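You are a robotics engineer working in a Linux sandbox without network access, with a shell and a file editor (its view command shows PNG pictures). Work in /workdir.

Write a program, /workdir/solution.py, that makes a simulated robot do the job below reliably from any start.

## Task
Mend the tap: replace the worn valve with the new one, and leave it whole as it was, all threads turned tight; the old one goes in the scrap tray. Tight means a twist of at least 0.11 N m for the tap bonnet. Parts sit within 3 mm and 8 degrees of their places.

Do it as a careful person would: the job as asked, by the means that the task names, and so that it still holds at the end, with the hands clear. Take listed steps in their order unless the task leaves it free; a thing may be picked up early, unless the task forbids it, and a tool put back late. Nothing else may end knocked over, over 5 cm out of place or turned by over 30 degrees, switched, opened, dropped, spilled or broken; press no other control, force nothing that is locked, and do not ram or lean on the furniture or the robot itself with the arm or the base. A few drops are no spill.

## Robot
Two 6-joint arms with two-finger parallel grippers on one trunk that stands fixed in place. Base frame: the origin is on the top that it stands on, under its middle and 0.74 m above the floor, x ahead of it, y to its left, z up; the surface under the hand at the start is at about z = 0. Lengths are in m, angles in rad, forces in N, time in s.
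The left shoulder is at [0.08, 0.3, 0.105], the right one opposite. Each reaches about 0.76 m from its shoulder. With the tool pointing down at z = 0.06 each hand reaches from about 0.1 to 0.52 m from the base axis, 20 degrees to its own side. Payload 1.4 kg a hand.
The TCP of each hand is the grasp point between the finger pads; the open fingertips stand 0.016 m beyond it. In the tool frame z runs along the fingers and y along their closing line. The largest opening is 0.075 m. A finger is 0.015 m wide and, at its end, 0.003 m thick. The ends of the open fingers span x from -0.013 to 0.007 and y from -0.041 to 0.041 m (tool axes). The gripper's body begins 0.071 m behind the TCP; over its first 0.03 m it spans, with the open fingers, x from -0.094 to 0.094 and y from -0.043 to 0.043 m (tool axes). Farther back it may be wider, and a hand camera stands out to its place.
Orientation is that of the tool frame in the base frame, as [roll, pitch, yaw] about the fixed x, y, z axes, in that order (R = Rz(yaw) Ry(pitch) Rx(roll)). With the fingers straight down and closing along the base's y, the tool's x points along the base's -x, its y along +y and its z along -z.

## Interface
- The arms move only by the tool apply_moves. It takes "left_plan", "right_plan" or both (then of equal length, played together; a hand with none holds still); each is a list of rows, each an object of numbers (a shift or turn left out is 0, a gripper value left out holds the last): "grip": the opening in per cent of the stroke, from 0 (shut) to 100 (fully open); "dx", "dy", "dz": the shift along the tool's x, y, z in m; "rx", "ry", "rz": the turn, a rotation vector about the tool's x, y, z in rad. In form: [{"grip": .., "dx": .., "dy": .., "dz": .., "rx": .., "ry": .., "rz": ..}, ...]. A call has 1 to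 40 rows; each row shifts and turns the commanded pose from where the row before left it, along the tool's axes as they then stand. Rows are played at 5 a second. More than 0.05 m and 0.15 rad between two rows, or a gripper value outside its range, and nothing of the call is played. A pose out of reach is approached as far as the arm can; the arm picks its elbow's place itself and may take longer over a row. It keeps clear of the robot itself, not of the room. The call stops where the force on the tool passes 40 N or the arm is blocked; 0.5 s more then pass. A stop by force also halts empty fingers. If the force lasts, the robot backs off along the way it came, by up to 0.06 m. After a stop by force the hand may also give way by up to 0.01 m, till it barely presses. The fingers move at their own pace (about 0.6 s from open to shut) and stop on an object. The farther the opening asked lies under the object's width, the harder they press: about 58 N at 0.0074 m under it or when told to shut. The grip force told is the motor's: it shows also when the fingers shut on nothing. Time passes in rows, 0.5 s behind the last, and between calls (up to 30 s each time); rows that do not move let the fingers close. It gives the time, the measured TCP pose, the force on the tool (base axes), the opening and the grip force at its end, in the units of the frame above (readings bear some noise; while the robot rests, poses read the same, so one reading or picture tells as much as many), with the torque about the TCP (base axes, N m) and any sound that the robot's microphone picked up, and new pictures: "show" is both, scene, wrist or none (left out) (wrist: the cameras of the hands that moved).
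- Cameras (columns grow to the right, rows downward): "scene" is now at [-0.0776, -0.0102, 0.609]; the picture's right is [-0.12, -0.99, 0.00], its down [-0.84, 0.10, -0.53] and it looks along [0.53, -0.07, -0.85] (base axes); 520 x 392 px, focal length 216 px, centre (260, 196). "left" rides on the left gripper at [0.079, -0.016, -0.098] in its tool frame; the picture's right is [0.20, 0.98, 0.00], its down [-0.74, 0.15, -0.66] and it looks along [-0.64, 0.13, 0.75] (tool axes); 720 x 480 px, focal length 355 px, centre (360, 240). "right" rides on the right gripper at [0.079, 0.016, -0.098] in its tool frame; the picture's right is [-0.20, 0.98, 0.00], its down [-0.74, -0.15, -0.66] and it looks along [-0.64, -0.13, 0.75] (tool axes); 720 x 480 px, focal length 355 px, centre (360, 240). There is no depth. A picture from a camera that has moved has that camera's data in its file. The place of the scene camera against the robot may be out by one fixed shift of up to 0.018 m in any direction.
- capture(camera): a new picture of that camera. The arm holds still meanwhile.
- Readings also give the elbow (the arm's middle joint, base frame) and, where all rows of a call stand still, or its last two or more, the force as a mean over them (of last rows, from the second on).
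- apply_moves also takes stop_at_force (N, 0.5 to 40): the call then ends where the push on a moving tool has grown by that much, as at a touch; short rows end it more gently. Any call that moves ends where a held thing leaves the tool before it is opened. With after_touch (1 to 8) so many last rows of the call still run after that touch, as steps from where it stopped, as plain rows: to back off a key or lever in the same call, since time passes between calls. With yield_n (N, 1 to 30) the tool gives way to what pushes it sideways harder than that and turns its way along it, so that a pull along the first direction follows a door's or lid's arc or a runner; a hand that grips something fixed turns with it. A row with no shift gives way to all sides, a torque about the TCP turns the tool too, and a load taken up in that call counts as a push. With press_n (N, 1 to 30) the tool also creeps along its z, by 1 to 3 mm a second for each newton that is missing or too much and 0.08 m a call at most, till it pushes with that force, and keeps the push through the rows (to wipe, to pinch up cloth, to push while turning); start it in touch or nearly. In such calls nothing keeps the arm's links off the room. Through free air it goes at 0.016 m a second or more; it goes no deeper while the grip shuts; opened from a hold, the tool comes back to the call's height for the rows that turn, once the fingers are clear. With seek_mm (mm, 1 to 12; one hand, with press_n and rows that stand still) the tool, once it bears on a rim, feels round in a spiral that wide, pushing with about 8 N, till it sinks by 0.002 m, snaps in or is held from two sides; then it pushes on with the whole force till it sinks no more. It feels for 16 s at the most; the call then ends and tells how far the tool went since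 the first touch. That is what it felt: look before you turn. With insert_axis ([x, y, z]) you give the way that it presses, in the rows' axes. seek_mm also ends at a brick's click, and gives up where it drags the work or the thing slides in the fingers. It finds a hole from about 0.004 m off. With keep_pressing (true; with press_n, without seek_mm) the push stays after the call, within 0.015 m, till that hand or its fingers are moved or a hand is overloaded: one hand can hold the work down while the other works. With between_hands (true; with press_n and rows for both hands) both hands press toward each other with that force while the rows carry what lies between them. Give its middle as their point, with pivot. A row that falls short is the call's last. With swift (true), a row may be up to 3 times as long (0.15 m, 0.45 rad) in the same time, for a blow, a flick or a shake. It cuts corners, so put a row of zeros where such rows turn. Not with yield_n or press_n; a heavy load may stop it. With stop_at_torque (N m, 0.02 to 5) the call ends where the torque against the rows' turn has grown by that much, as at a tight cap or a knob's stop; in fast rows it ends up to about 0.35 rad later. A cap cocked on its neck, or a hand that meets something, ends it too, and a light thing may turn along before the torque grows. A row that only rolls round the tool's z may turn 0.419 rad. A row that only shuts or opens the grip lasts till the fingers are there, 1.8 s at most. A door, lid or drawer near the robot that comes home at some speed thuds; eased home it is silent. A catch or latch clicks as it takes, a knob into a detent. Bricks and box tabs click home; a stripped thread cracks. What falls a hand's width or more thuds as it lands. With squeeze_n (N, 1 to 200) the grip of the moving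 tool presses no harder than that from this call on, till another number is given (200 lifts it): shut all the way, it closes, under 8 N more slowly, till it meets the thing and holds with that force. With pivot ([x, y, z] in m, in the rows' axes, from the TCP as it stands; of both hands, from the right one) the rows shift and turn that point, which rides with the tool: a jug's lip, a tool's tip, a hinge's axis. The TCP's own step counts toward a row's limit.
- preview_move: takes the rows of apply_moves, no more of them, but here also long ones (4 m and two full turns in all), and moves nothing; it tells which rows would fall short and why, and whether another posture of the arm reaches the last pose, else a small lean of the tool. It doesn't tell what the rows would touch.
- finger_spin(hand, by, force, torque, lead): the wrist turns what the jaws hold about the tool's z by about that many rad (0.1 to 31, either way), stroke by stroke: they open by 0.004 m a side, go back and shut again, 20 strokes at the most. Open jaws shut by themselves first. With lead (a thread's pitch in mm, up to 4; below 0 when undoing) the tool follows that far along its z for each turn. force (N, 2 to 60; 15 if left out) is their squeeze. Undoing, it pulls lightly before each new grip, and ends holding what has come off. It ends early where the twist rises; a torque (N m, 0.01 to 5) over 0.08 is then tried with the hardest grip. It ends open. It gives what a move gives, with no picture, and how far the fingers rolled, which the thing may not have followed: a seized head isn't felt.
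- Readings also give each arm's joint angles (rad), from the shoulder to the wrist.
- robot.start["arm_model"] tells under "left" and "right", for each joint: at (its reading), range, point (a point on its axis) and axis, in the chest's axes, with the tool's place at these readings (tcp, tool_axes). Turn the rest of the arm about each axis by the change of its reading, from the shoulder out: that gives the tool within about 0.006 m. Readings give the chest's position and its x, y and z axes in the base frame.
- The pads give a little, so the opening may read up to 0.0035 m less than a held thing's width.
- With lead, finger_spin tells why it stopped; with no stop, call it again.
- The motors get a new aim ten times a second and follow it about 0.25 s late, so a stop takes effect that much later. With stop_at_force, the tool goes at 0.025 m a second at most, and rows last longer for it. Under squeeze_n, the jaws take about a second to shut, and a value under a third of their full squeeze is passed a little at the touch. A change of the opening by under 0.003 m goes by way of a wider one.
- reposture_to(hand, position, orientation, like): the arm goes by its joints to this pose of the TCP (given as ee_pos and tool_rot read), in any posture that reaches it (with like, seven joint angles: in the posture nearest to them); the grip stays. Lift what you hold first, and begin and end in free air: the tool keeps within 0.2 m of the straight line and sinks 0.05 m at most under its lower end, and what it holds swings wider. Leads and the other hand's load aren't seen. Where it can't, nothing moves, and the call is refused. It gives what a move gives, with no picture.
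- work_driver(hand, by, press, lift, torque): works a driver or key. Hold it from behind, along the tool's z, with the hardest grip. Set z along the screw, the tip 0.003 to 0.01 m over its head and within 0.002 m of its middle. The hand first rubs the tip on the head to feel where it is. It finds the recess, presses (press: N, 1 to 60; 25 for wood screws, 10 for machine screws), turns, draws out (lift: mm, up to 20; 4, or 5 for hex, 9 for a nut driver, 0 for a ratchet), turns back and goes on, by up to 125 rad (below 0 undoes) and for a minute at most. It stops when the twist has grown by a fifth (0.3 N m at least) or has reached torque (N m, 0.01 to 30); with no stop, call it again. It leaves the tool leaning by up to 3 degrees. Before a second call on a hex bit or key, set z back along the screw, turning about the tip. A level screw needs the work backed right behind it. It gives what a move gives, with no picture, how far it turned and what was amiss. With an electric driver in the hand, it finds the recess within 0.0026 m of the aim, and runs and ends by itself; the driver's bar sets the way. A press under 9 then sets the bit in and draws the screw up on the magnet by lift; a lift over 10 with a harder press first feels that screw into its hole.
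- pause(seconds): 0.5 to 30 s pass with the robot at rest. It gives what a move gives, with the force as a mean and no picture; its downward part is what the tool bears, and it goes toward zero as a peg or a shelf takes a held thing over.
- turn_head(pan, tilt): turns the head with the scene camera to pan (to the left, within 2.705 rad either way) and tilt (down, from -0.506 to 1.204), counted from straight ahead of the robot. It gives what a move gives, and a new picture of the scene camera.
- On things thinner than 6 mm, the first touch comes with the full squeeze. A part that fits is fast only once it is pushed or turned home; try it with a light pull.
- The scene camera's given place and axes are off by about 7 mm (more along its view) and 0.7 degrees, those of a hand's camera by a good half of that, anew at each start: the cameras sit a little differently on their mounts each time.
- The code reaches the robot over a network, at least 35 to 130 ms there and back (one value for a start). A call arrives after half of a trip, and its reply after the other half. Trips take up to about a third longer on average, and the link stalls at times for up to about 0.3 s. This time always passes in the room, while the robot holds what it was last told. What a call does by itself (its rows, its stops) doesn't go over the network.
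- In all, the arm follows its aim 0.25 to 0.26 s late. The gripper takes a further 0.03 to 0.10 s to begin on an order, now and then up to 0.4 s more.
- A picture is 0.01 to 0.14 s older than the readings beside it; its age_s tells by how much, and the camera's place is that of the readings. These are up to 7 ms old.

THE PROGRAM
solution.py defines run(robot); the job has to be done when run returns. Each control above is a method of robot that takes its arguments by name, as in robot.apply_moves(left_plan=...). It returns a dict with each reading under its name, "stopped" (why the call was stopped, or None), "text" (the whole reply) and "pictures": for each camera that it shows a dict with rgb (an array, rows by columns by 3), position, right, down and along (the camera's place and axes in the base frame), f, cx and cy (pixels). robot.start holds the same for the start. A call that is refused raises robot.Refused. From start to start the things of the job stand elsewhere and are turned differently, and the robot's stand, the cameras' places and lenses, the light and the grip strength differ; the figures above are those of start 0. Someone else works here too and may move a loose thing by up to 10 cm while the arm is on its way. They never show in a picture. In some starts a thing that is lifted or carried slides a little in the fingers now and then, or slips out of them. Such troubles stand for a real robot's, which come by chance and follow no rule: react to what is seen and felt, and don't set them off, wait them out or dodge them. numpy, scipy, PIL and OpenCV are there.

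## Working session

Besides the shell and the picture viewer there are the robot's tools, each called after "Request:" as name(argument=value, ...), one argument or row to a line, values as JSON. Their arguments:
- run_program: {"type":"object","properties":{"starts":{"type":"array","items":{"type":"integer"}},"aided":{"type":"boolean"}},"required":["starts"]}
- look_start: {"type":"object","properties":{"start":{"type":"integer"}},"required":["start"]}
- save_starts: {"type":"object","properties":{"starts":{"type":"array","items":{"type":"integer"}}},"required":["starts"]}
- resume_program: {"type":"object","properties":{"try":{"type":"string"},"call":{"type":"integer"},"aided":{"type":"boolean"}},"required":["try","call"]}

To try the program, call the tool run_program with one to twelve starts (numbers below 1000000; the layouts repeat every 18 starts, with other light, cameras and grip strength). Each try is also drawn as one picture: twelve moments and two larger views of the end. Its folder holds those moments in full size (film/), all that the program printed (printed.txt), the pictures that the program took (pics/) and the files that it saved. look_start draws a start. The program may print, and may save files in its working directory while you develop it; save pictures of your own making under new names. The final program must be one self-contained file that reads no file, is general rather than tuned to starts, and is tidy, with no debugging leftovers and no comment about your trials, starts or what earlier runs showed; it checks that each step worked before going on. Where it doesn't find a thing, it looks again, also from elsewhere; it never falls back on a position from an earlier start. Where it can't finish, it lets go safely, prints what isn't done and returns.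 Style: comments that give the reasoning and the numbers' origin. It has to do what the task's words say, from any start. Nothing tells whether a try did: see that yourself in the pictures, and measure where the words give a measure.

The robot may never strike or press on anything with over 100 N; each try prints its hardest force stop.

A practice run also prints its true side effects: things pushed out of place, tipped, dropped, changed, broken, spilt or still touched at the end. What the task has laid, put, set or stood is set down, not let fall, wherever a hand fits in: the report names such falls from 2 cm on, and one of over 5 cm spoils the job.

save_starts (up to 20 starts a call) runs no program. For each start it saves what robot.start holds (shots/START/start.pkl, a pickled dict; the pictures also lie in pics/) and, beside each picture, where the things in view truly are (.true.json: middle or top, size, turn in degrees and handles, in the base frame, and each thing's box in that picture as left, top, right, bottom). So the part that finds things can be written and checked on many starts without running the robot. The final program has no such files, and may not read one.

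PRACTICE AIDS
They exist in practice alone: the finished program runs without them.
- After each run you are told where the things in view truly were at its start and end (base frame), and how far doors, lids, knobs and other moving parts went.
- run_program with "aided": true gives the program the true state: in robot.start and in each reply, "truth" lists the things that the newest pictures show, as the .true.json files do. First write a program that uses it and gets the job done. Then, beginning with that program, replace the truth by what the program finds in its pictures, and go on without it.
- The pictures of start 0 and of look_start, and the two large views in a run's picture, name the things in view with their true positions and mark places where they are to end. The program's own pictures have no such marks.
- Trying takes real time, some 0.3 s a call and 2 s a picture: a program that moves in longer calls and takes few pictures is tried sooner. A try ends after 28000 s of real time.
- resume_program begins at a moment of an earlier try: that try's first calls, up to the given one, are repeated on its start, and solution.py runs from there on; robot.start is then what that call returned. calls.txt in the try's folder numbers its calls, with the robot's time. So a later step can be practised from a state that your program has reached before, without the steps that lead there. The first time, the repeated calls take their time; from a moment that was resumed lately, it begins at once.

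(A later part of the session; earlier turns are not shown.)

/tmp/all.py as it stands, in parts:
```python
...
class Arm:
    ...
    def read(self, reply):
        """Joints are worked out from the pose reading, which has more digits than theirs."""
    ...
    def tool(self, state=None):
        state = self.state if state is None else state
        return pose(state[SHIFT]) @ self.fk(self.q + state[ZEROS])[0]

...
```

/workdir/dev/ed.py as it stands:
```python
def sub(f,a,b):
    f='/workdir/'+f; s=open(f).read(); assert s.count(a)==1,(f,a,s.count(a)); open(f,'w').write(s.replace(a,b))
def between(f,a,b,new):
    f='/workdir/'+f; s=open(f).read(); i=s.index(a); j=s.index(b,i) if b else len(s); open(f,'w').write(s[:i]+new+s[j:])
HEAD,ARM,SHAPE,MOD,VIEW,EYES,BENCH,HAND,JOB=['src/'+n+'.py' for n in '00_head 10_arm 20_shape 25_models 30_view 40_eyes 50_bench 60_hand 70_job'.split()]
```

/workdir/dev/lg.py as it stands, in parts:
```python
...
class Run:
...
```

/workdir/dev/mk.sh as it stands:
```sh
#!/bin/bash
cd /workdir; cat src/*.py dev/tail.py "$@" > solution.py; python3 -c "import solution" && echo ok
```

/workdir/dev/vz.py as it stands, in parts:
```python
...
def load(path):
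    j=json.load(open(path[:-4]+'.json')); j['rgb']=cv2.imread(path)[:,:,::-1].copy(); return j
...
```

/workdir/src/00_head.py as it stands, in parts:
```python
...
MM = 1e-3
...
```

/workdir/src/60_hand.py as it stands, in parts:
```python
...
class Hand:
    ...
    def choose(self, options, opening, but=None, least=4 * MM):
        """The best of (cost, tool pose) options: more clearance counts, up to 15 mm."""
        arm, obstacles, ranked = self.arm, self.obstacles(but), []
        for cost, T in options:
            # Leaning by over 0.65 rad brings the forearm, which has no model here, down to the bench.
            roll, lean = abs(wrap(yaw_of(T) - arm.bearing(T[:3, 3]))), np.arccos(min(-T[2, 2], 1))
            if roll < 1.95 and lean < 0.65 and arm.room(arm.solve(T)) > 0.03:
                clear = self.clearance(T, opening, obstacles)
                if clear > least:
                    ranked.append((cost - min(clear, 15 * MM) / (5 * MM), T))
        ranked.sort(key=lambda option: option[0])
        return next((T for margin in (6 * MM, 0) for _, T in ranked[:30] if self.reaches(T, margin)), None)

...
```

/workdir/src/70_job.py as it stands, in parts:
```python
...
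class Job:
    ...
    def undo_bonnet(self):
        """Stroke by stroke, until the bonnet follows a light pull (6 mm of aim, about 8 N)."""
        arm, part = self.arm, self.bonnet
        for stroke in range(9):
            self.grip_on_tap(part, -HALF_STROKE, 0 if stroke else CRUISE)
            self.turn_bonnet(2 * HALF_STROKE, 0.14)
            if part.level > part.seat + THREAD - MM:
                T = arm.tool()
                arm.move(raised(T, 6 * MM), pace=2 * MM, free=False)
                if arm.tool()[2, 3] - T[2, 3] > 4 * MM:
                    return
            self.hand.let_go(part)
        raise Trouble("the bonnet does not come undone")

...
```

View /workdir/runs/025_start44/film.png

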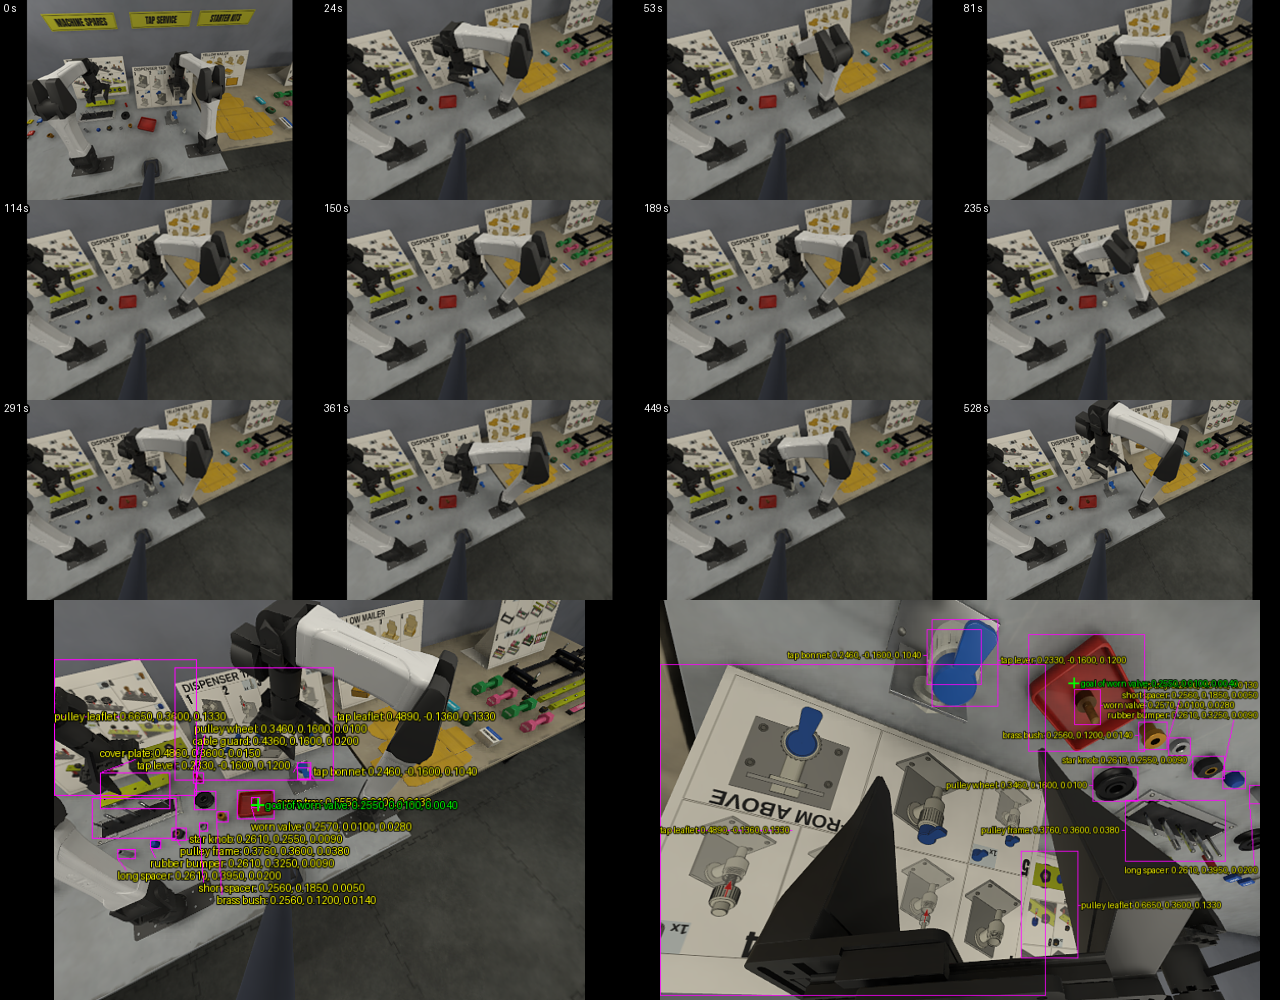

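```bash
cd /workdir && echo "== 58"; grep -A45 "lead_in lever" runs/025_start58/log.txt | cut -c1-190; echo "== 46"; grep -A40 "lead_in bonnet" runs/025_start46/log.txt | cut -c1-170; echo; grep -h cpu runs/025_start*/log.txt | tr '\n' ' '
```

```text
== 58
[325] lead_in lever t=480
[327]    cal tap 1 0.82 [-0.7 -0.3  0.3 -0.7 -0.5 -0. ]
[327]    held 1 0.80 [-1.7 -0.  18.4] [-4.5  3.9] -0.1
[329]    cal tap 1 0.84 [ 0.3  0.1  0.2 -0.7 -1.   0.1]
[329]    held 1 0.82 [-1.7 -0.  18.3] [-5.6  3.1] -0.0
[331]    trim 2 [-0.  -0.2  0.3] [-8.5  0.5  1. ]
[332]    dip [ 0.6  0.6 -3.1]
[333]    lower [  0.8   0.6   8.2   2.8 -13.2   3.6] [2.1, 1.3, 7.7]
[335]    cal tap 1 0.78 [-0.7  0.1  0.1 -0.8 -0.4  0.7]
[335]    held 1 0.80 [-1.7 -0.  18.3] [-5.2  2.8] -0.1
[335]    trim 0 [0.3 0.1 0.7] [-4.4  2.1  3.5]
[336]    dip [ 0.4  0.3 -2.1]
[337]    lower [ 1.2  0.7  8.1  4.9 -6.6  1.4] [2.4, 0.5, 5.6]
[339]    cal tap 1 0.78 [-0.1  0.2  0.1 -0.3 -0.7 -0.2]
[339]    held 1 0.82 [-1.7 -0.  18.4] [-5.1  2.8] -0.1
[342]    trim 3 [-0.1 -0.   0. ] [-9.6 16.  -4.1]
[343]    dip [ 0.3 -0.6 -2.5]
[344]    lower [ 1.3  1.   8.3  6.8 -4.6 -1.9] [1.4, 0.2, 2.2]
[346]    cal tap 1 0.76 [-0.2 -0.3  0.1 -0.7 -0.6  0.8]
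[346]    held 1 0.80 [-1.7 -0.  18.4] [-5.   4.4] -0.2
[349]    trim 3 [0.2 0.2 0. ] [-5.9  5.1 -0.4]
[350]    dip [ 0.7  1.  -3.4]
[351]    lower [ 1.1  0.4  8.4  1.5 -8.8  0.4] [2.0, 0.8, 4.9]
[353]    cal tap 1 0.80 [-0.6  0.2  0.1 -0.9 -0.5  1. ]
[353]    held 1 0.84 [-1.7 -0.  18.4] [-5.1  2.9] -0.1
[359]    trim 6 [ 0.   0.1 -1.1] [-14.   24.8   1.3]
[360]    dip [-0.7 -0.3 -2.5]
[361]    lower [ 0.7  0.3  9.8  7.9 -6.5 -0.5] [1.5, 0.4, 5.7]
[363]    cal tap 1 0.79 [ 0.2 -0.1  0.2 -1.1 -0.5 -0. ]
[363]    held 1 0.82 [-1.7 -0.  18.4] [-5.9  3.5] -0.1
[365]    trim 2 [0.1 0.3 1.1] [-9.8  2.7  0.4]
[366]    dip [ 1.5 -0.7 -3. ]
[369]    lower [ 1.2  0.2 -2.9  0.3 -4.  -4.8] [1.0, 2.1, 3.6]
[370]   ! apply_moves persist>install>snap_on>lower>move>follow>play | None | heard: snap
[370]    lower [ 2.2  0.2 -3.8  7.4 -8.9 -5.2] [2.2, 0.0, 6.8]
[372] see_on_tap lever t=530
[374]    cal tap 1 0.73 [-0.1 -0.3  0.1  0.5 -0.5 -0.6]
[374]    on_tap lever (np.float64(0.0), np.float64(-1.0))
[375] cpu 35 pics 69
== 46
[227] lead_in bonnet t=319
[229]    cal tap 1 0.79 [ 1.8 -1.1 -0.7  1.7  3.9 -1.1]
[229]    held 1 0.64 [-1.4  0.2 19.2] [  4.  -10.8] 
[231]    cal tap 1 0.68 [-0.5  0.5 -0.4  1.4  2.4 -0.1]
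[231]    held 1 0.65 [-1.3  0.1 19.3] [ -0.2 -10. ] 
[238]    trim 7 [ 0.1 -0.2 -1.1] [-7.3  1.3  7.4]
[239]    dip [ 0.3 -0.3 -1.6]
[240]    lower [-0.2 -0.1  3.1 11.3 -8.6  4. ] [-1.0, 0.6, 8.2]
[242]    cal tap 1 0.72 [-0.7 -0.4 -0.3  1.1  2.4 -0.4]
[242]    held 1 0.67 [-1.3  0.2 19.3] [ -1.1 -11.3] 
[245]    trim 3 [0.2 0.3 0.5] [-6.3  5.4 23.4]
[246]    dip [-0.2 -0.6 -1.9]
[247]    lower [-0.1 -0.1  2.4 12.1 -6.2 -1.9] [-0.1, 0.7, 5.4]
[249]    cal tap 1 0.70 [-0.3 -0.2 -0.1  0.9  1.8  0.3]
[249]    held 1 0.67 [-1.3  0.1 19.3] [ -0.3 -10.7] 
[253]    trim 4 [-0.  -0.2  0.7] [-8.7  6.5 25.2]
[254]    dip [-0.2 -1.7 -1.1]
[255]    lower [-0.1 -0.1  3.   9.  -4.2  1.6] [-0.6, 0.7, 5.5]
[257]    cal tap 1 0.76 [ 0.  -0.  -0.4  1.   3.1  0.4]
[257]    held 1 0.67 [-1.3  0.2 19.3] [ -0.  -11.4] 
[262]    trim 5 [-0.1 -0.1  1.1] [-9.7  6.2 -9.2]
[263]    dip [ 0.3 -0.1 -1.4]
[264]    lower [-0.1  0.3  3.   3.7 -2.1  0.3] [-1.5, 1.2, 4.6]
[266]    cal tap 1 0.73 [ 0.1  0.2 -0.1  0.3  2.1  0.9]
[266]    held 1 0.66 [-1.3  0.1 19.2] [  0.6 -10.1] 
[269]    trim 3 [ 0.2 -0.1  0.5] [-13.6  10.9  -4.7]
[270]    dip [-0.7  0.1 -1.6]
[272]    lower [-0.1  0.6 -2.   4.1  3.8  0.9] [1.0, 2.1, 5.7]
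[278]    trim 0 [-0.1  1.   0.3] [ 3.3 -3.  -1. ]
[279]    close bonnet 0.0367 [-0.9  0.  20.4]
[290]    trim 5 [-0.4  0.4 -0.3] [-0.6 -3.4  8.5]
[291]    close bonnet 0.0367 [-0.9  0.  19.5]
[302]    trim 5 [-0.1  0.1 -0.8] [-13.    3.3  12. ]
[303]    close bonnet 0.0364 [-1.5  0.  19.3]
[313]    trim 4 [-0.2 -0.6  0.3] [-3.4  0.1 12.3]
[314]    close bonnet 0.0359 [-1.6  0.  20.3]
[342]    trim 1 [-0.  -1.  -0.9] [-0.6 -1.2  3.7]
[343]    close bonnet 0.0364 [-2.   0.  19.2]
[365]    twist 0.32
[367] see_on_tap bonnet t=494
[369]    cal tap 1 0.55 [ 0.5  0.2  0.5  0.5 -0.7  0.4]

[403] cpu 31 pics 56 [357] cpu 30 pics 59 [351] cpu 29 pics 56 [396] cpu 32 pics 61 [353] cpu 35 pics 61 [339] cpu 30 pics 56 [325] cpu 33 pics 56 [350] cpu 34 pics 59 [347] cpu 36 pics 60 [411] cpu 31 pics 56 [314] cpu 31 pics 56 [375] cpu 35 pics 69 
```

```bash
cd /workdir && cat dev/twist.py; python3 dev/twist.py 025_start58 025_start50 025_start46 2>&1 | cut -c1-400
```

```text
exec(open('/workdir/dev/lg.py').read())
for rn in sys.argv[1:]:
    r=Run(rn); out=[]; tot=0; pq=None
    for k in range(2,len(r.log)):
        n,kw,o,i=r.log[k]
        if 'screw_on' in i['stack'] and 'turn_bonnet' in i['stack']:
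            tot+=wrap(yaw_of(r.at(k).tool())-yaw_of(r.at(k-1).tool()))
            out.append('%.2f:%.2f'%(-tot,o['right_ft_torque'][2])+('(%.0f)'%(o['right_ft_force'][2]) ))
        elif out and out[-1]!='|' and 'screw_on' in i['stack']: out.append('|')
    print(rn,' '.join(out))
025_start58 1.19:0.04(2) 2.38:0.04(-0) 3.58:0.05(2) | 4.77:0.08(2) 5.97:0.05(2) 7.16:0.07(1) | 8.35:0.03(2) 9.55:0.09(2) 10.74:0.07(1) | 11.93:0.02(2) 13.13:0.02(2) 14.32:0.05(3) | 14.45:0.04(3) 14.59:0.08(0) 14.72:0.01(1) 14.86:0.13(-1) 15.00:0.02(2) 15.13:0.05(0) 15.27:0.05(0) 15.41:0.03(-0) 15.56:0.08(-2) 15.70:0.03(1) 15.84:0.04(1) 15.98:0.05(2) 16.12:0.06(-0) 16.26:0.04(0) 16.40:0.06(0) 16.54
025_start50 1.18:0.08(1) 2.37:0.06(3) 3.56:0.06(0) | 4.74:0.06(2) 5.93:0.02(3) 7.12:0.08(2) | 8.31:0.06(2) 9.50:0.08(3) 10.69:0.07(2) | 11.87:0.04(1) 13.06:0.04(3) 14.26:0.11(4) | 14.39:0.01(0) 14.52:0.08(0) 14.65:0.05(-0) 14.79:0.01(0) 14.93:0.04(-0) 15.06:0.09(-1) 15.21:0.07(0) 15.35:0.04(-1) 15.49:0.05(-0) 15.63:0.06(1) 15.77:0.04(-0) 15.90:0.03(-0) 16.05:0.06(-1) 16.19:0.09(0) 16.33:0.05(1) 16
025_start46 1.19:0.06(6) 2.38:0.06(1) 3.58:0.06(2) | 4.76:0.08(1) 5.95:0.05(1) 7.15:0.05(1) | 8.33:0.05(6) 9.52:0.03(1) 10.72:0.03(1) | 11.91:0.03(3) 13.09:0.07(-1) 14.29:0.03(1) | 14.42:0.07(2) 14.57:0.07(2) 14.70:0.06(1) 14.85:0.06(-0) 14.98:0.09(-1) 15.11:0.08(-0) 15.25:0.03(4) 15.38:0.06(1) 15.52:0.05(-0) 15.66:0.09(1) 15.80:0.04(1) 15.95:0.06(-0) 16.09:0.07(-2) 16.24:0.04(-2) 16.37:0.00(2) 16
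```

```bash
cd /workdir && python3 dev/twist.py $(ls -dv runs/025_start* | sed 's#runs/##') 2>&1 | awk '{printf "%s ...", $1; for(i=NF-10;i<=NF;i++) printf " %s",$i; print ""}'
```

```text
025_start43 ... 18.57:0.19(0) 18.60:0.20(0) 18.62:0.21(0) 18.64:0.20(-0) 18.66:0.22(-0) 18.68:0.25(0) 18.70:0.24(-0) 18.72:0.23(0) 18.74:0.23(-0) 18.76:0.25(0) 18.76:0.34(-0)
025_start44 ... 18.41:0.06(0) 18.54:0.13(-0) 18.66:0.16(0) 18.69:0.23(1) 18.72:0.20(1) 18.74:0.22(-1) 18.76:0.24(0) 18.78:0.17(-0) 18.80:0.23(-1) 18.83:0.21(0) 18.85:0.37(-0)
025_start45 ... 18.72:0.19(2) 18.75:0.18(0) 18.77:0.17(0) 18.79:0.19(1) 18.82:0.20(1) 18.84:0.16(-0) 18.86:0.22(0) 18.88:0.19(1) 18.90:0.20(0) 18.91:0.26(1) 18.91:0.43(-0)
025_start46 ... 18.72:0.19(1) 18.74:0.20(-2) 18.77:0.14(-1) 18.80:0.20(-1) 18.82:0.23(-1) 18.84:0.23(1) 18.87:0.21(-1) 18.89:0.23(1) 18.91:0.24(-1) 18.93:0.24(1) 18.94:0.32(1)
025_start47 ... 18.30:0.05(-1) 18.44:0.10(0) 18.57:0.15(-1) 18.61:0.18(-0) 18.64:0.21(-1) 18.67:0.21(-0) 18.70:0.22(1) 18.73:0.25(1) 18.76:0.18(-1) 18.79:0.24(3) 18.81:0.36(0)
025_start48 ... 18.68:0.17(-0) 18.71:0.17(4) 18.72:0.17(-0) 18.75:0.22(0) 18.78:0.23(0) 18.81:0.24(-0) 18.83:0.21(-0) 18.85:0.22(2) 18.87:0.24(0) 18.89:0.22(4) 18.90:0.37(0)
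025_start49 ... 18.26:0.07(1) 18.39:0.09(0) 18.52:0.13(0) 18.64:0.22(0) 18.66:0.23(0) 18.68:0.21(-0) 18.69:0.25(-0) 18.71:0.22(1) 18.73:0.23(0) 18.75:0.19(-1) 18.75:0.38(0)
025_start50 ... 18.75:0.18(-0) 18.77:0.24(-1) 18.79:0.22(-0) 18.81:0.20(0) 18.83:0.23(1) 18.85:0.25(0) 18.87:0.22(1) 18.89:0.23(0) 18.91:0.22(-0) 18.92:0.23(-1) 18.94:0.30(-0)
025_start51 ... 18.71:0.21(0) 18.74:0.16(-0) 18.76:0.17(-1) 18.79:0.21(0) 18.81:0.20(-1) 18.83:0.23(-0) 18.84:0.15(1) 18.86:0.19(0) 18.88:0.21(-1) 18.90:0.18(2) 18.91:0.35(-0)
025_start52 ... 18.68:0.15(1) 18.71:0.13(0) 18.73:0.20(0) 18.75:0.19(-0) 18.77:0.22(0) 18.79:0.20(1) 18.81:0.25(0) 18.84:0.22(0) 18.85:0.23(0) 18.87:0.25(0) 18.88:0.34(1)
025_start53 ... 17.93:0.01(0) 18.07:0.05(0) 18.21:0.06(-1) 18.35:0.05(0) 18.49:0.10(-0) 18.62:0.13(1) 18.75:0.20(-1) 18.77:0.20(0) 18.80:0.22(-0) 18.82:0.24(1) 18.84:0.32(0)
025_start58 ... 18.61:0.21(-0) 18.64:0.20(-2) 18.67:0.18(3) 18.70:0.19(1) 18.72:0.21(-2) 18.74:0.17(-2) 18.77:0.17(-1) 18.80:0.18(0) 18.82:0.22(-1) 18.85:0.21(-1) 18.87:0.29(-0)
```

```bash
cd /workdir && cat > dev/t7.py <<'E'
exec(open('/workdir/dev/lg.py').read())
for rn,ks in (('025_start58',range(167,175)),('025_start44',range(81,87))):
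    r=Run(rn)
    for k in ks:
        n,kw,o,i=r.log[k-1]
        print(rn,k,n,'>'.join(i['stack'][2:]),len(kw.get('right_plan',[])),'t',o.get('time_s'),o.get('right_ee_pos'),'w',o.get('right_width'),'gf',o.get('right_grasp_force'),o.get('heard'),o.get('stopped'))
r=Run('025_start58')
n,kw,o,i=r.log[170]
print([ (round(x['dx'],3),round(x['dy'],3),round(x['dz'],3)) for x in kw['right_plan']])
E
python3 dev/t7.py | cut -c1-260
```

```text
025_start58 167 apply_moves install>pick_up>trim>play 1 t 269.0 [0.1167, -0.1308, 0.0287] w 0.0357 gf 0.1 None None
025_start58 168 apply_moves install>pick_up>trim>play 1 t 269.8 [0.1155, -0.1311, 0.0286] w 0.0357 gf 0.1 None None
025_start58 169 apply_moves install>pick_up>close_on>relax>play 3 t 271.0 [0.1156, -0.131, 0.0283] w 0.0126 gf 37.0 None None
025_start58 170 apply_moves install>pick_up>move>follow>play 3 t 272.2 [0.1159, -0.1314, 0.0465] w 0.0126 gf 36.4 None None
025_start58 171 capture install>pick_up>look>look>snap 0 t None None w None gf None None None
025_start58 172 apply_moves install>lead_in>travel>follow>play 10 t 274.9 [0.1489, -0.1444, 0.1611] w 0.0 gf 6.0 None stopped in row 10 (right hand): the held thing left the tool; the commanded pose is now the measured one
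025_start58 173 apply_moves recover>free_hand>let_go>relax>play 1 t 275.7 [0.1487, -0.1443, 0.1611] w 0.0 gf 5.8 None None
025_start58 174 apply_moves recover>free_hand>let_go>grip>play 2 t 276.9 [0.1487, -0.1443, 0.1611] w 0.036 gf 0.1 None None
025_start44 81 apply_moves remove>take_off>undo_bonnet>let_go>grip>play 2 t 163.2 [0.2418, -0.1551, 0.1143] w 0.0517 gf 0.1 None None
025_start44 82 apply_moves remove>take_off>undo_bonnet>grip_on_tap>travel>follow>play 28 t 169.4 [0.245, -0.1551, 0.1118] w 0.0517 gf 0.2 None None
025_start44 83 apply_moves remove>take_off>undo_bonnet>grip_on_tap>close_on>relax>play 3 t 170.6 [0.2451, -0.1551, 0.1122] w 0.0361 gf 38.1 None None
025_start44 84 apply_moves remove>take_off>undo_bonnet>turn_bonnet>follow>play 26 t 176.6 [0.221, -0.1364, 0.1106] w 0.0 gf 42.3 None stopped in row 26 (right hand): the held thing left the tool; the commanded pose is now the measured one
025_start44 85 apply_moves recover>free_hand>let_go>relax>play 1 t 177.4 [0.2223, -0.1375, 0.1107] w 0.0 gf 42.6 None None
025_start44 86 apply_moves recover>free_hand>let_go>grip>play 2 t 178.6 [0.2225, -0.1375, 0.1107] w 0.052 gf 0.1 None NoneTraceback (most recent call last):
  File "/workdir/dev/t7.py", line 9, in <module>
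    print([ (round(x['dx'],3),round(x['dy'],3),round(x['dz'],3)) for x in kw['right_plan']])
                                                                          ~~^^^^^^^^^^^^^^
KeyError: 'right_plan'
```

```bash
cd /workdir && cat > dev/t7.py <<'E'
exec(open('/workdir/dev/lg.py').read())
np.set_printoptions(precision=3,suppress=True,linewidth=200)
r=Run('025_start44')
for k in range(50,102):
    n,kw,o,i=r.log[k-1]
    if n!='apply_moves': continue
    if not any(s in i['stack'] for s in('turn_bonnet','close_on','travel','move')): continue
    print(k,'>'.join(i['stack'][3:-1]),len(kw['right_plan']),o['time_s'],o['right_ee_pos'],np.array(o['right_joint angles'])[[0,1,3,4,5,6]],'w',o['right_width'],'F',o['right_ft_force'],o['right_ft_torque'])
n,kw,o,i=r.log[83]
print(o['text'][-900:])
print(i['q'],i['aim'])
for x in kw['right_plan'][::5]: print({k:round(v,4) for k,v in x.items()})
print(np.array(r.start['arm_model']['right']['range']) if hasattr(r,'start') else '')
E
python3 dev/t7.py | cut -c1-260
```

```text
50 take_off>undo_bonnet>turn_bonnet>follow 27 89.6 [0.2417, -0.1538, 0.1048] [ 0.848 -0.19   2.073  1.23   1.543 -1.6  ] w 0.0367 F [1.9, 1.2, 1.7] [-0.08, 0.11, -0.01]
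53 take_off>undo_bonnet>grip_on_tap>travel>follow 28 97.8 [0.2453, -0.155, 0.1065] [ 0.466 -0.192  2.075  1.227  1.557  1.611] w 0.0515 F [1.1, 0.1, -0.1] [0.05, -0.02, 0.02]
54 take_off>undo_bonnet>grip_on_tap>close_on>relax 3 99.5 [0.2451, -0.155, 0.1061] [ 0.468 -0.194  2.079  1.223  1.559  1.614] w 0.0367 F [1.1, 0.3, 0.9] [0.0, 0.03, -0.01]
55 take_off>undo_bonnet>turn_bonnet>follow 26 105.3 [0.2412, -0.1533, 0.1055] [ 0.857 -0.188  2.07   1.232  1.553 -1.585] w 0.0367 F [0.4, 0.1, -0.3] [0.31, -0.14, -0.04]
58 take_off>undo_bonnet>grip_on_tap>travel>follow 28 113.5 [0.2451, -0.1548, 0.1081] [ 0.466 -0.195  2.072  1.232  1.555  1.614] w 0.0515 F [1.2, -0.7, 0.4] [0.02, -0.05, 0.01]
59 take_off>undo_bonnet>grip_on_tap>close_on>relax 3 115.2 [0.2448, -0.1544, 0.1082] [ 0.469 -0.195  2.072  1.232  1.557  1.621] w 0.0364 F [1.0, 0.2, 0.1] [-0.12, 0.22, 0.06]
60 take_off>undo_bonnet>turn_bonnet>follow 26 121.0 [0.2412, -0.1537, 0.1077] [ 0.855 -0.192  2.065  1.237  1.55  -1.583] w 0.0364 F [1.4, 0.9, 3.3] [-0.01, 0.09, -0.03]
63 take_off>undo_bonnet>grip_on_tap>travel>follow 28 129.2 [0.2459, -0.1554, 0.1101] [ 0.464 -0.19   2.059  1.244  1.559  1.616] w 0.0523 F [1.7, 0.6, 0.9] [0.0, 0.01, 0.04]
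68 take_off>undo_bonnet>grip_on_tap>close_on>relax 3 134.0 [0.2447, -0.1545, 0.11] [ 0.469 -0.199  2.066  1.239  1.559  1.632] w 0.0359 F [0.8, 0.1, -0.2] [-0.01, 0.07, 0.01]
69 take_off>undo_bonnet>turn_bonnet>follow 27 140.0 [0.2415, -0.1538, 0.1094] [ 0.859 -0.19   2.056  1.244  1.555 -1.566] w 0.0359 F [1.7, 0.2, 0.8] [0.34, -0.1, -0.06]
70 take_off>undo_bonnet>move>follow 4 141.4 [0.2409, -0.1542, 0.1095] [ 0.859 -0.188  2.054  1.248  1.557 -1.559] w 0.0359 F [1.3, -3.2, -8.8] [0.03, -0.01, 0.02]
73 take_off>undo_bonnet>grip_on_tap>travel>follow 28 149.6 [0.2441, -0.1536, 0.112] [ 0.471 -0.197  2.059  1.246  1.555  1.623] w 0.0517 F [1.9, 0.8, 0.8] [0.02, -0.02, 0.01]
77 take_off>undo_bonnet>grip_on_tap>close_on>relax 3 153.9 [0.2448, -0.1544, 0.1118] [ 0.468 -0.206  2.066  1.237  1.557  1.628] w 0.0361 F [0.9, 1.0, 0.7] [-0.01, 0.01, -0.04]
78 take_off>undo_bonnet>turn_bonnet>follow 26 159.8 [0.2418, -0.1544, 0.1107] [ 0.857 -0.188  2.051  1.253  1.56  -1.58 ] w 0.0359 F [1.4, -0.8, -0.7] [0.06, -0.02, -0.06]
79 take_off>undo_bonnet>move>follow 4 161.2 [0.2418, -0.1554, 0.1145] [ 0.855 -0.19   2.037  1.269  1.56  -1.58 ] w 0.0359 F [-0.1, -0.4, -1.7] [0.03, -0.03, -0.02]
82 take_off>undo_bonnet>grip_on_tap>travel>follow 28 169.4 [0.245, -0.1551, 0.1118] [ 0.464 -0.195  2.058  1.248  1.555  1.618] w 0.0517 F [1.6, 1.5, 1.0] [0.01, 0.01, 0.03]
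83 take_off>undo_bonnet>grip_on_tap>close_on>relax 3 170.6 [0.2451, -0.1551, 0.1122] [ 0.464 -0.197  2.058  1.246  1.555  1.616] w 0.0361 F [1.8, 0.7, 1.6] [-0.11, 0.15, 0.0]
84 take_off>undo_bonnet>turn_bonnet>follow 26 176.6 [0.221, -0.1364, 0.1106] [ 0.883 -0.202  2.047  1.251  1.433 -1.534] w 0.0 F [-0.2, -0.7, -0.6] [0.02, 0.03, 0.03]
87 free_hand>travel>follow 4 180.0 [0.2231, -0.1373, 0.1591] [ 0.883 -0.182  1.838  1.445  1.447 -1.534] w 0.052 F [-1.1, -1.3, -1.6] [0.01, 0.01, 0.0]
88 see_on_tap>travel>follow 15 183.6 [0.2453, -0.1564, 0.1589] [ 0.658 -0.003  1.688  1.419  1.571  0.005] w 0.0749 F [-1.7, -0.2, -0.6] [0.03, 0.0, 0.04]
90 take_off>undo_bonnet>grip_on_tap>travel>follow 15 187.5 [0.246, -0.1558, 0.1626] [ 0.468 -0.187  1.847  1.445  1.566  1.614] w 0.0517 F [1.9, 0.4, 1.7] [0.03, -0.01, 0.03]
91 take_off>undo_bonnet>grip_on_tap>move>follow 5 189.1 [0.246, -0.1557, 0.1214] [ 0.468 -0.201  2.021  1.283  1.566  1.621] w 0.0517 F [1.1, 0.4, 2.0] [-0.02, -0.03, 0.02]
93 take_off>undo_bonnet>grip_on_tap>move>follow 3 190.5 [0.2456, -0.1551, 0.1133] [ 0.466 -0.201  2.056  1.248  1.56   1.621] w 0.0517 F [1.2, 1.9, 0.9] [0.0, 0.02, -0.03]
96 take_off>undo_bonnet>grip_on_tap>close_on>relax 3 193.9 [0.2443, -0.1534, 0.1106] [ 0.471 -0.194  2.059  1.243  1.552  1.623] w 0.0359 F [-0.3, -1.7, 0.2] [0.04, -0.01, 0.03]
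97 take_off>undo_bonnet>turn_bonnet>follow 26 199.7 [0.2425, -0.1545, 0.1096] [ 0.855 -0.192  2.058  1.246  1.56  -1.593] w 0.0359 F [0.7, 0.7, 0.2] [0.08, -0.03, -0.03]
98 take_off>undo_bonnet>move>follow 4 201.1 [0.2419, -0.1549, 0.1136] [ 0.855 -0.192  2.044  1.265  1.562 -1.597] w 0.0359 F [-0.2, -0.1, -1.0] [0.01, -0.03, -0.05]
99 take_off>move>follow 3 202.4 [0.2415, -0.1555, 0.1207] [ 0.855 -0.194  2.018  1.295  1.562 -1.599] w 0.0359 F [-0.7, 0.2, -2.1] [-0.01, -0.05, 0.0]
100 take_off>travel>follow 3 203.6 [0.2406, -0.1564, 0.1574] [ 0.857 -0.192  1.869  1.44   1.562 -1.597] w 0.0359 F [-0.7, -1.5, -2.0] [0.01, -0.01, 0.03]
me_s: 176.6
left_ee_pos: [0.3965, 0.2953, 0.1237]
left_tool_rot: [-3.135, -0.007, -3.14]
left_ft_force: [0.1, 1.1, -0.2]
left_ft_torque: [0.04, 0.0, -0.01]
left_width: 0.0749
left_grasp_force: 0.1
left_joint angles: [0.009, 0.433, 0.0, 1.302, 1.414, 1.564, 0.01]
left_elbow: [0.191, 0.2989, 0.3449]
right_ee_pos: [0.221, -0.1364, 0.1106]
right_tool_rot: [-3.101, 0.14, -0.719]
right_ft_force: [-0.2, -0.7, -0.6]
right_ft_torque: [0.02, 0.03, 0.03]
right_width: 0.0
right_grasp_force: 42.3
right_joint angles: [0.883, -0.202, 0.0, 2.047, 1.251, 1.433, -1.534]
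right_elbow: [0.0389, -0.325, 0.3639]
right joints allow a turn about the tool's z of: [3.84, -0.349]
chest position: [-0.0001, 0.0, 0.1051]
chest axes: [[1.0, 0.0, 0.0], [0.0, 1.0, 0.0], [0.0, 0.0, 1.0]]
head pan, tilt: [-0.449, 1.098]
stopped in row 26 (right hand): the held thing left the tool; the commanded pose is now the measured one
[ 0.467 -0.199  2.059  1.245  1.555  1.617] [ 0.468 -0.195  2.058  1.247  1.555  1.617]
{'dx': 0.0002, 'dy': 0.0034, 'dz': -0.0005, 'rx': -0.0099, 'ry': 0.0, 'rz': -0.1416}
{'dx': 0.0002, 'dy': -0.0001, 'dz': 0.0002, 'rx': -0.0001, 'ry': 0.0008, 'rz': -0.1384}
{'dx': 0.0001, 'dy': 0.0001, 'dz': 0.0001, 'rx': -0.0006, 'ry': 0.0008, 'rz': -0.1384}
{'dx': 0.0016, 'dy': 0.0004, 'dz': 0.0002, 'rx': -0.0011, 'ry': 0.0013, 'rz': -0.1384}
{'dx': 0.0004, 'dy': 0.0005, 'dz': -0.0002, 'rx': -0.0027, 'ry': 0.0018, 'rz': -0.1384}
{'dx': -0.0, 'dy': -0.0001, 'dz': -0.0002, 'rx': 0.0001, 'ry': 0.0002, 'rz': -0.1385}
[[-2.583  3.019]
 [-1.536  2.059]
 [ 0.     0.   ]
 [ 0.035  3.054]
 [-1.536  1.536]
 [ 0.035  3.107]
 [-2.059  2.059]]
```

```bash
cd /workdir && cat > dev/t8.py <<'E'
import pickle,glob,numpy as np
for d in sorted(glob.glob('/workdir/runs/01[89]_start*')+glob.glob('/workdir/runs/025_start*')):
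    L=pickle.load(open(d+'/log.pkl','rb'))['log']; out=[]; prev=None; strokes=0
    for n,kw,o,i in L:
        if n!='apply_moves': continue
        s=i['stack']
        if 'undo_bonnet' in s and 'turn_bonnet' in s: strokes+=1
        if 'undo_bonnet' in s and s[s.index('undo_bonnet')+1]=='move':
            out.append('%d: %.1f (%.0f N)'%(strokes,(o['right_ee_pos'][2]-prev['right_ee_pos'][2])*1e3,o['right_ft_force'][2]))
        prev=o
    print(d[14:],' | '.join(out))
E
python3 dev/t8.py
```

```text
018_start10 5: 0.5 (-8 N) | 6: 5.5 (-1 N)
018_start11 5: 0.3 (-9 N) | 6: 6.0 (-2 N)
018_start12 5: 0.2 (-9 N) | 6: 6.5 (-2 N)
018_start13 5: 0.4 (-9 N) | 6: 5.1 (-2 N)
018_start14 5: 0.3 (-8 N) | 6: 6.8 (-1 N)
018_start15 5: 0.2 (-8 N) | 6: 5.2 (-0 N)
018_start16 5: 0.4 (-9 N) | 6: 7.0 (-2 N)
018_start4 5: 0.3 (-9 N) | 6: 5.9 (-1 N)
019_start17 5: 0.2 (-10 N) | 6: 7.6 (-2 N)
019_start18 5: 0.1 (-6 N) | 6: 5.4 (-1 N)
019_start19 5: 0.1 (-10 N) | 6: 6.2 (-1 N)
019_start20 5: 0.6 (-8 N) | 6: 6.4 (-2 N)
019_start21 5: 0.3 (-10 N) | 6: 6.4 (-0 N)
019_start22 5: 0.3 (-8 N) | 6: 6.2 (-1 N)
019_start23 5: 0.2 (-11 N) | 6: 5.8 (-2 N)
019_start24 5: 0.2 (-7 N) | 6: 4.5 (-1 N)
019_start25 5: 0.1 (-9 N) | 6: 5.1 (-2 N)
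019_start26 5: 0.1 (-7 N) | 6: 4.1 (-2 N)
019_start27 5: 0.2 (-9 N) | 6: 5.7 (-0 N)
019_start28 5: 0.4 (-8 N) | 6: 6.1 (-2 N)
025_start43 5: 0.5 (-8 N) | 6: 5.7 (-2 N)
025_start44 5: 0.1 (-9 N) | 6: 3.8 (-2 N) | 8: 4.0 (-1 N)
025_start45 5: 0.6 (-10 N) | 6: 6.3 (-2 N)
025_start46 5: 0.3 (-9 N) | 6: 6.3 (-2 N)
025_start47 5: 0.5 (-8 N) | 6: 5.3 (-1 N)
025_start48 5: 0.4 (-9 N) | 6: 5.0 (-1 N)
025_start49 5: 0.0 (-6 N) | 6: 4.4 (-2 N)
025_start50 5: 0.3 (-8 N) | 6: 4.6 (-1 N)
025_start51 5: 0.1 (-9 N) | 6: 5.3 (-1 N)
025_start52 5: 0.4 (-9 N) | 6: 6.6 (-2 N)
025_start53 5: 0.4 (-9 N) | 6: 5.9 (-0 N)
025_start58 5: 0.5 (-8 N) | 6: 5.9 (-2 N)
```

```bash
cd /workdir && cp -r src old/src_025 && python3 - <<'E'
exec(open('/workdir/dev/ed.py').read())
sub(JOB,'''        """Stroke by stroke, until the bonnet follows a light pull (6 mm of aim, about 8 N)."""
''','''        """Stroke by stroke, until the bonnet follows a light pull (6 mm of aim, about 8 N).

        On its thread it gives by under 1 mm; free, it rises by the aim less 2 mm of friction at most.
        """
''')
sub(JOB,"if arm.tool()[2, 3] - T[2, 3] > 4 * MM:","if arm.tool()[2, 3] - T[2, 3] > 2.5 * MM:")
sub(HAND,"# Leaning by over 0.65 rad brings the forearm, which has no model here, down to the bench.",
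 "# The wrist and the forearm have no model here; a limit on the lean keeps them high.")
E
diff -r old/src_025 src; dev/mk.sh
```

```text
diff -r old/src_025/60_hand.py src/60_hand.py
68c68
<             # Leaning by over 0.65 rad brings the forearm, which has no model here, down to the bench.
---
>             # The wrist and the forearm have no model here; a limit on the lean keeps them high.
diff -r old/src_025/70_job.py src/70_job.py
279c279,282
<         """Stroke by stroke, until the bonnet follows a light pull (6 mm of aim, about 8 N)."""
---
>         """Stroke by stroke, until the bonnet follows a light pull (6 mm of aim, about 8 N).
> 
>         On its thread it gives by under 1 mm; free, it rises by the aim less 2 mm of friction at most.
>         """
287c290
<                 if arm.tool()[2, 3] - T[2, 3] > 4 * MM:
---
>                 if arm.tool()[2, 3] - T[2, 3] > 2.5 * MM:
ok
```

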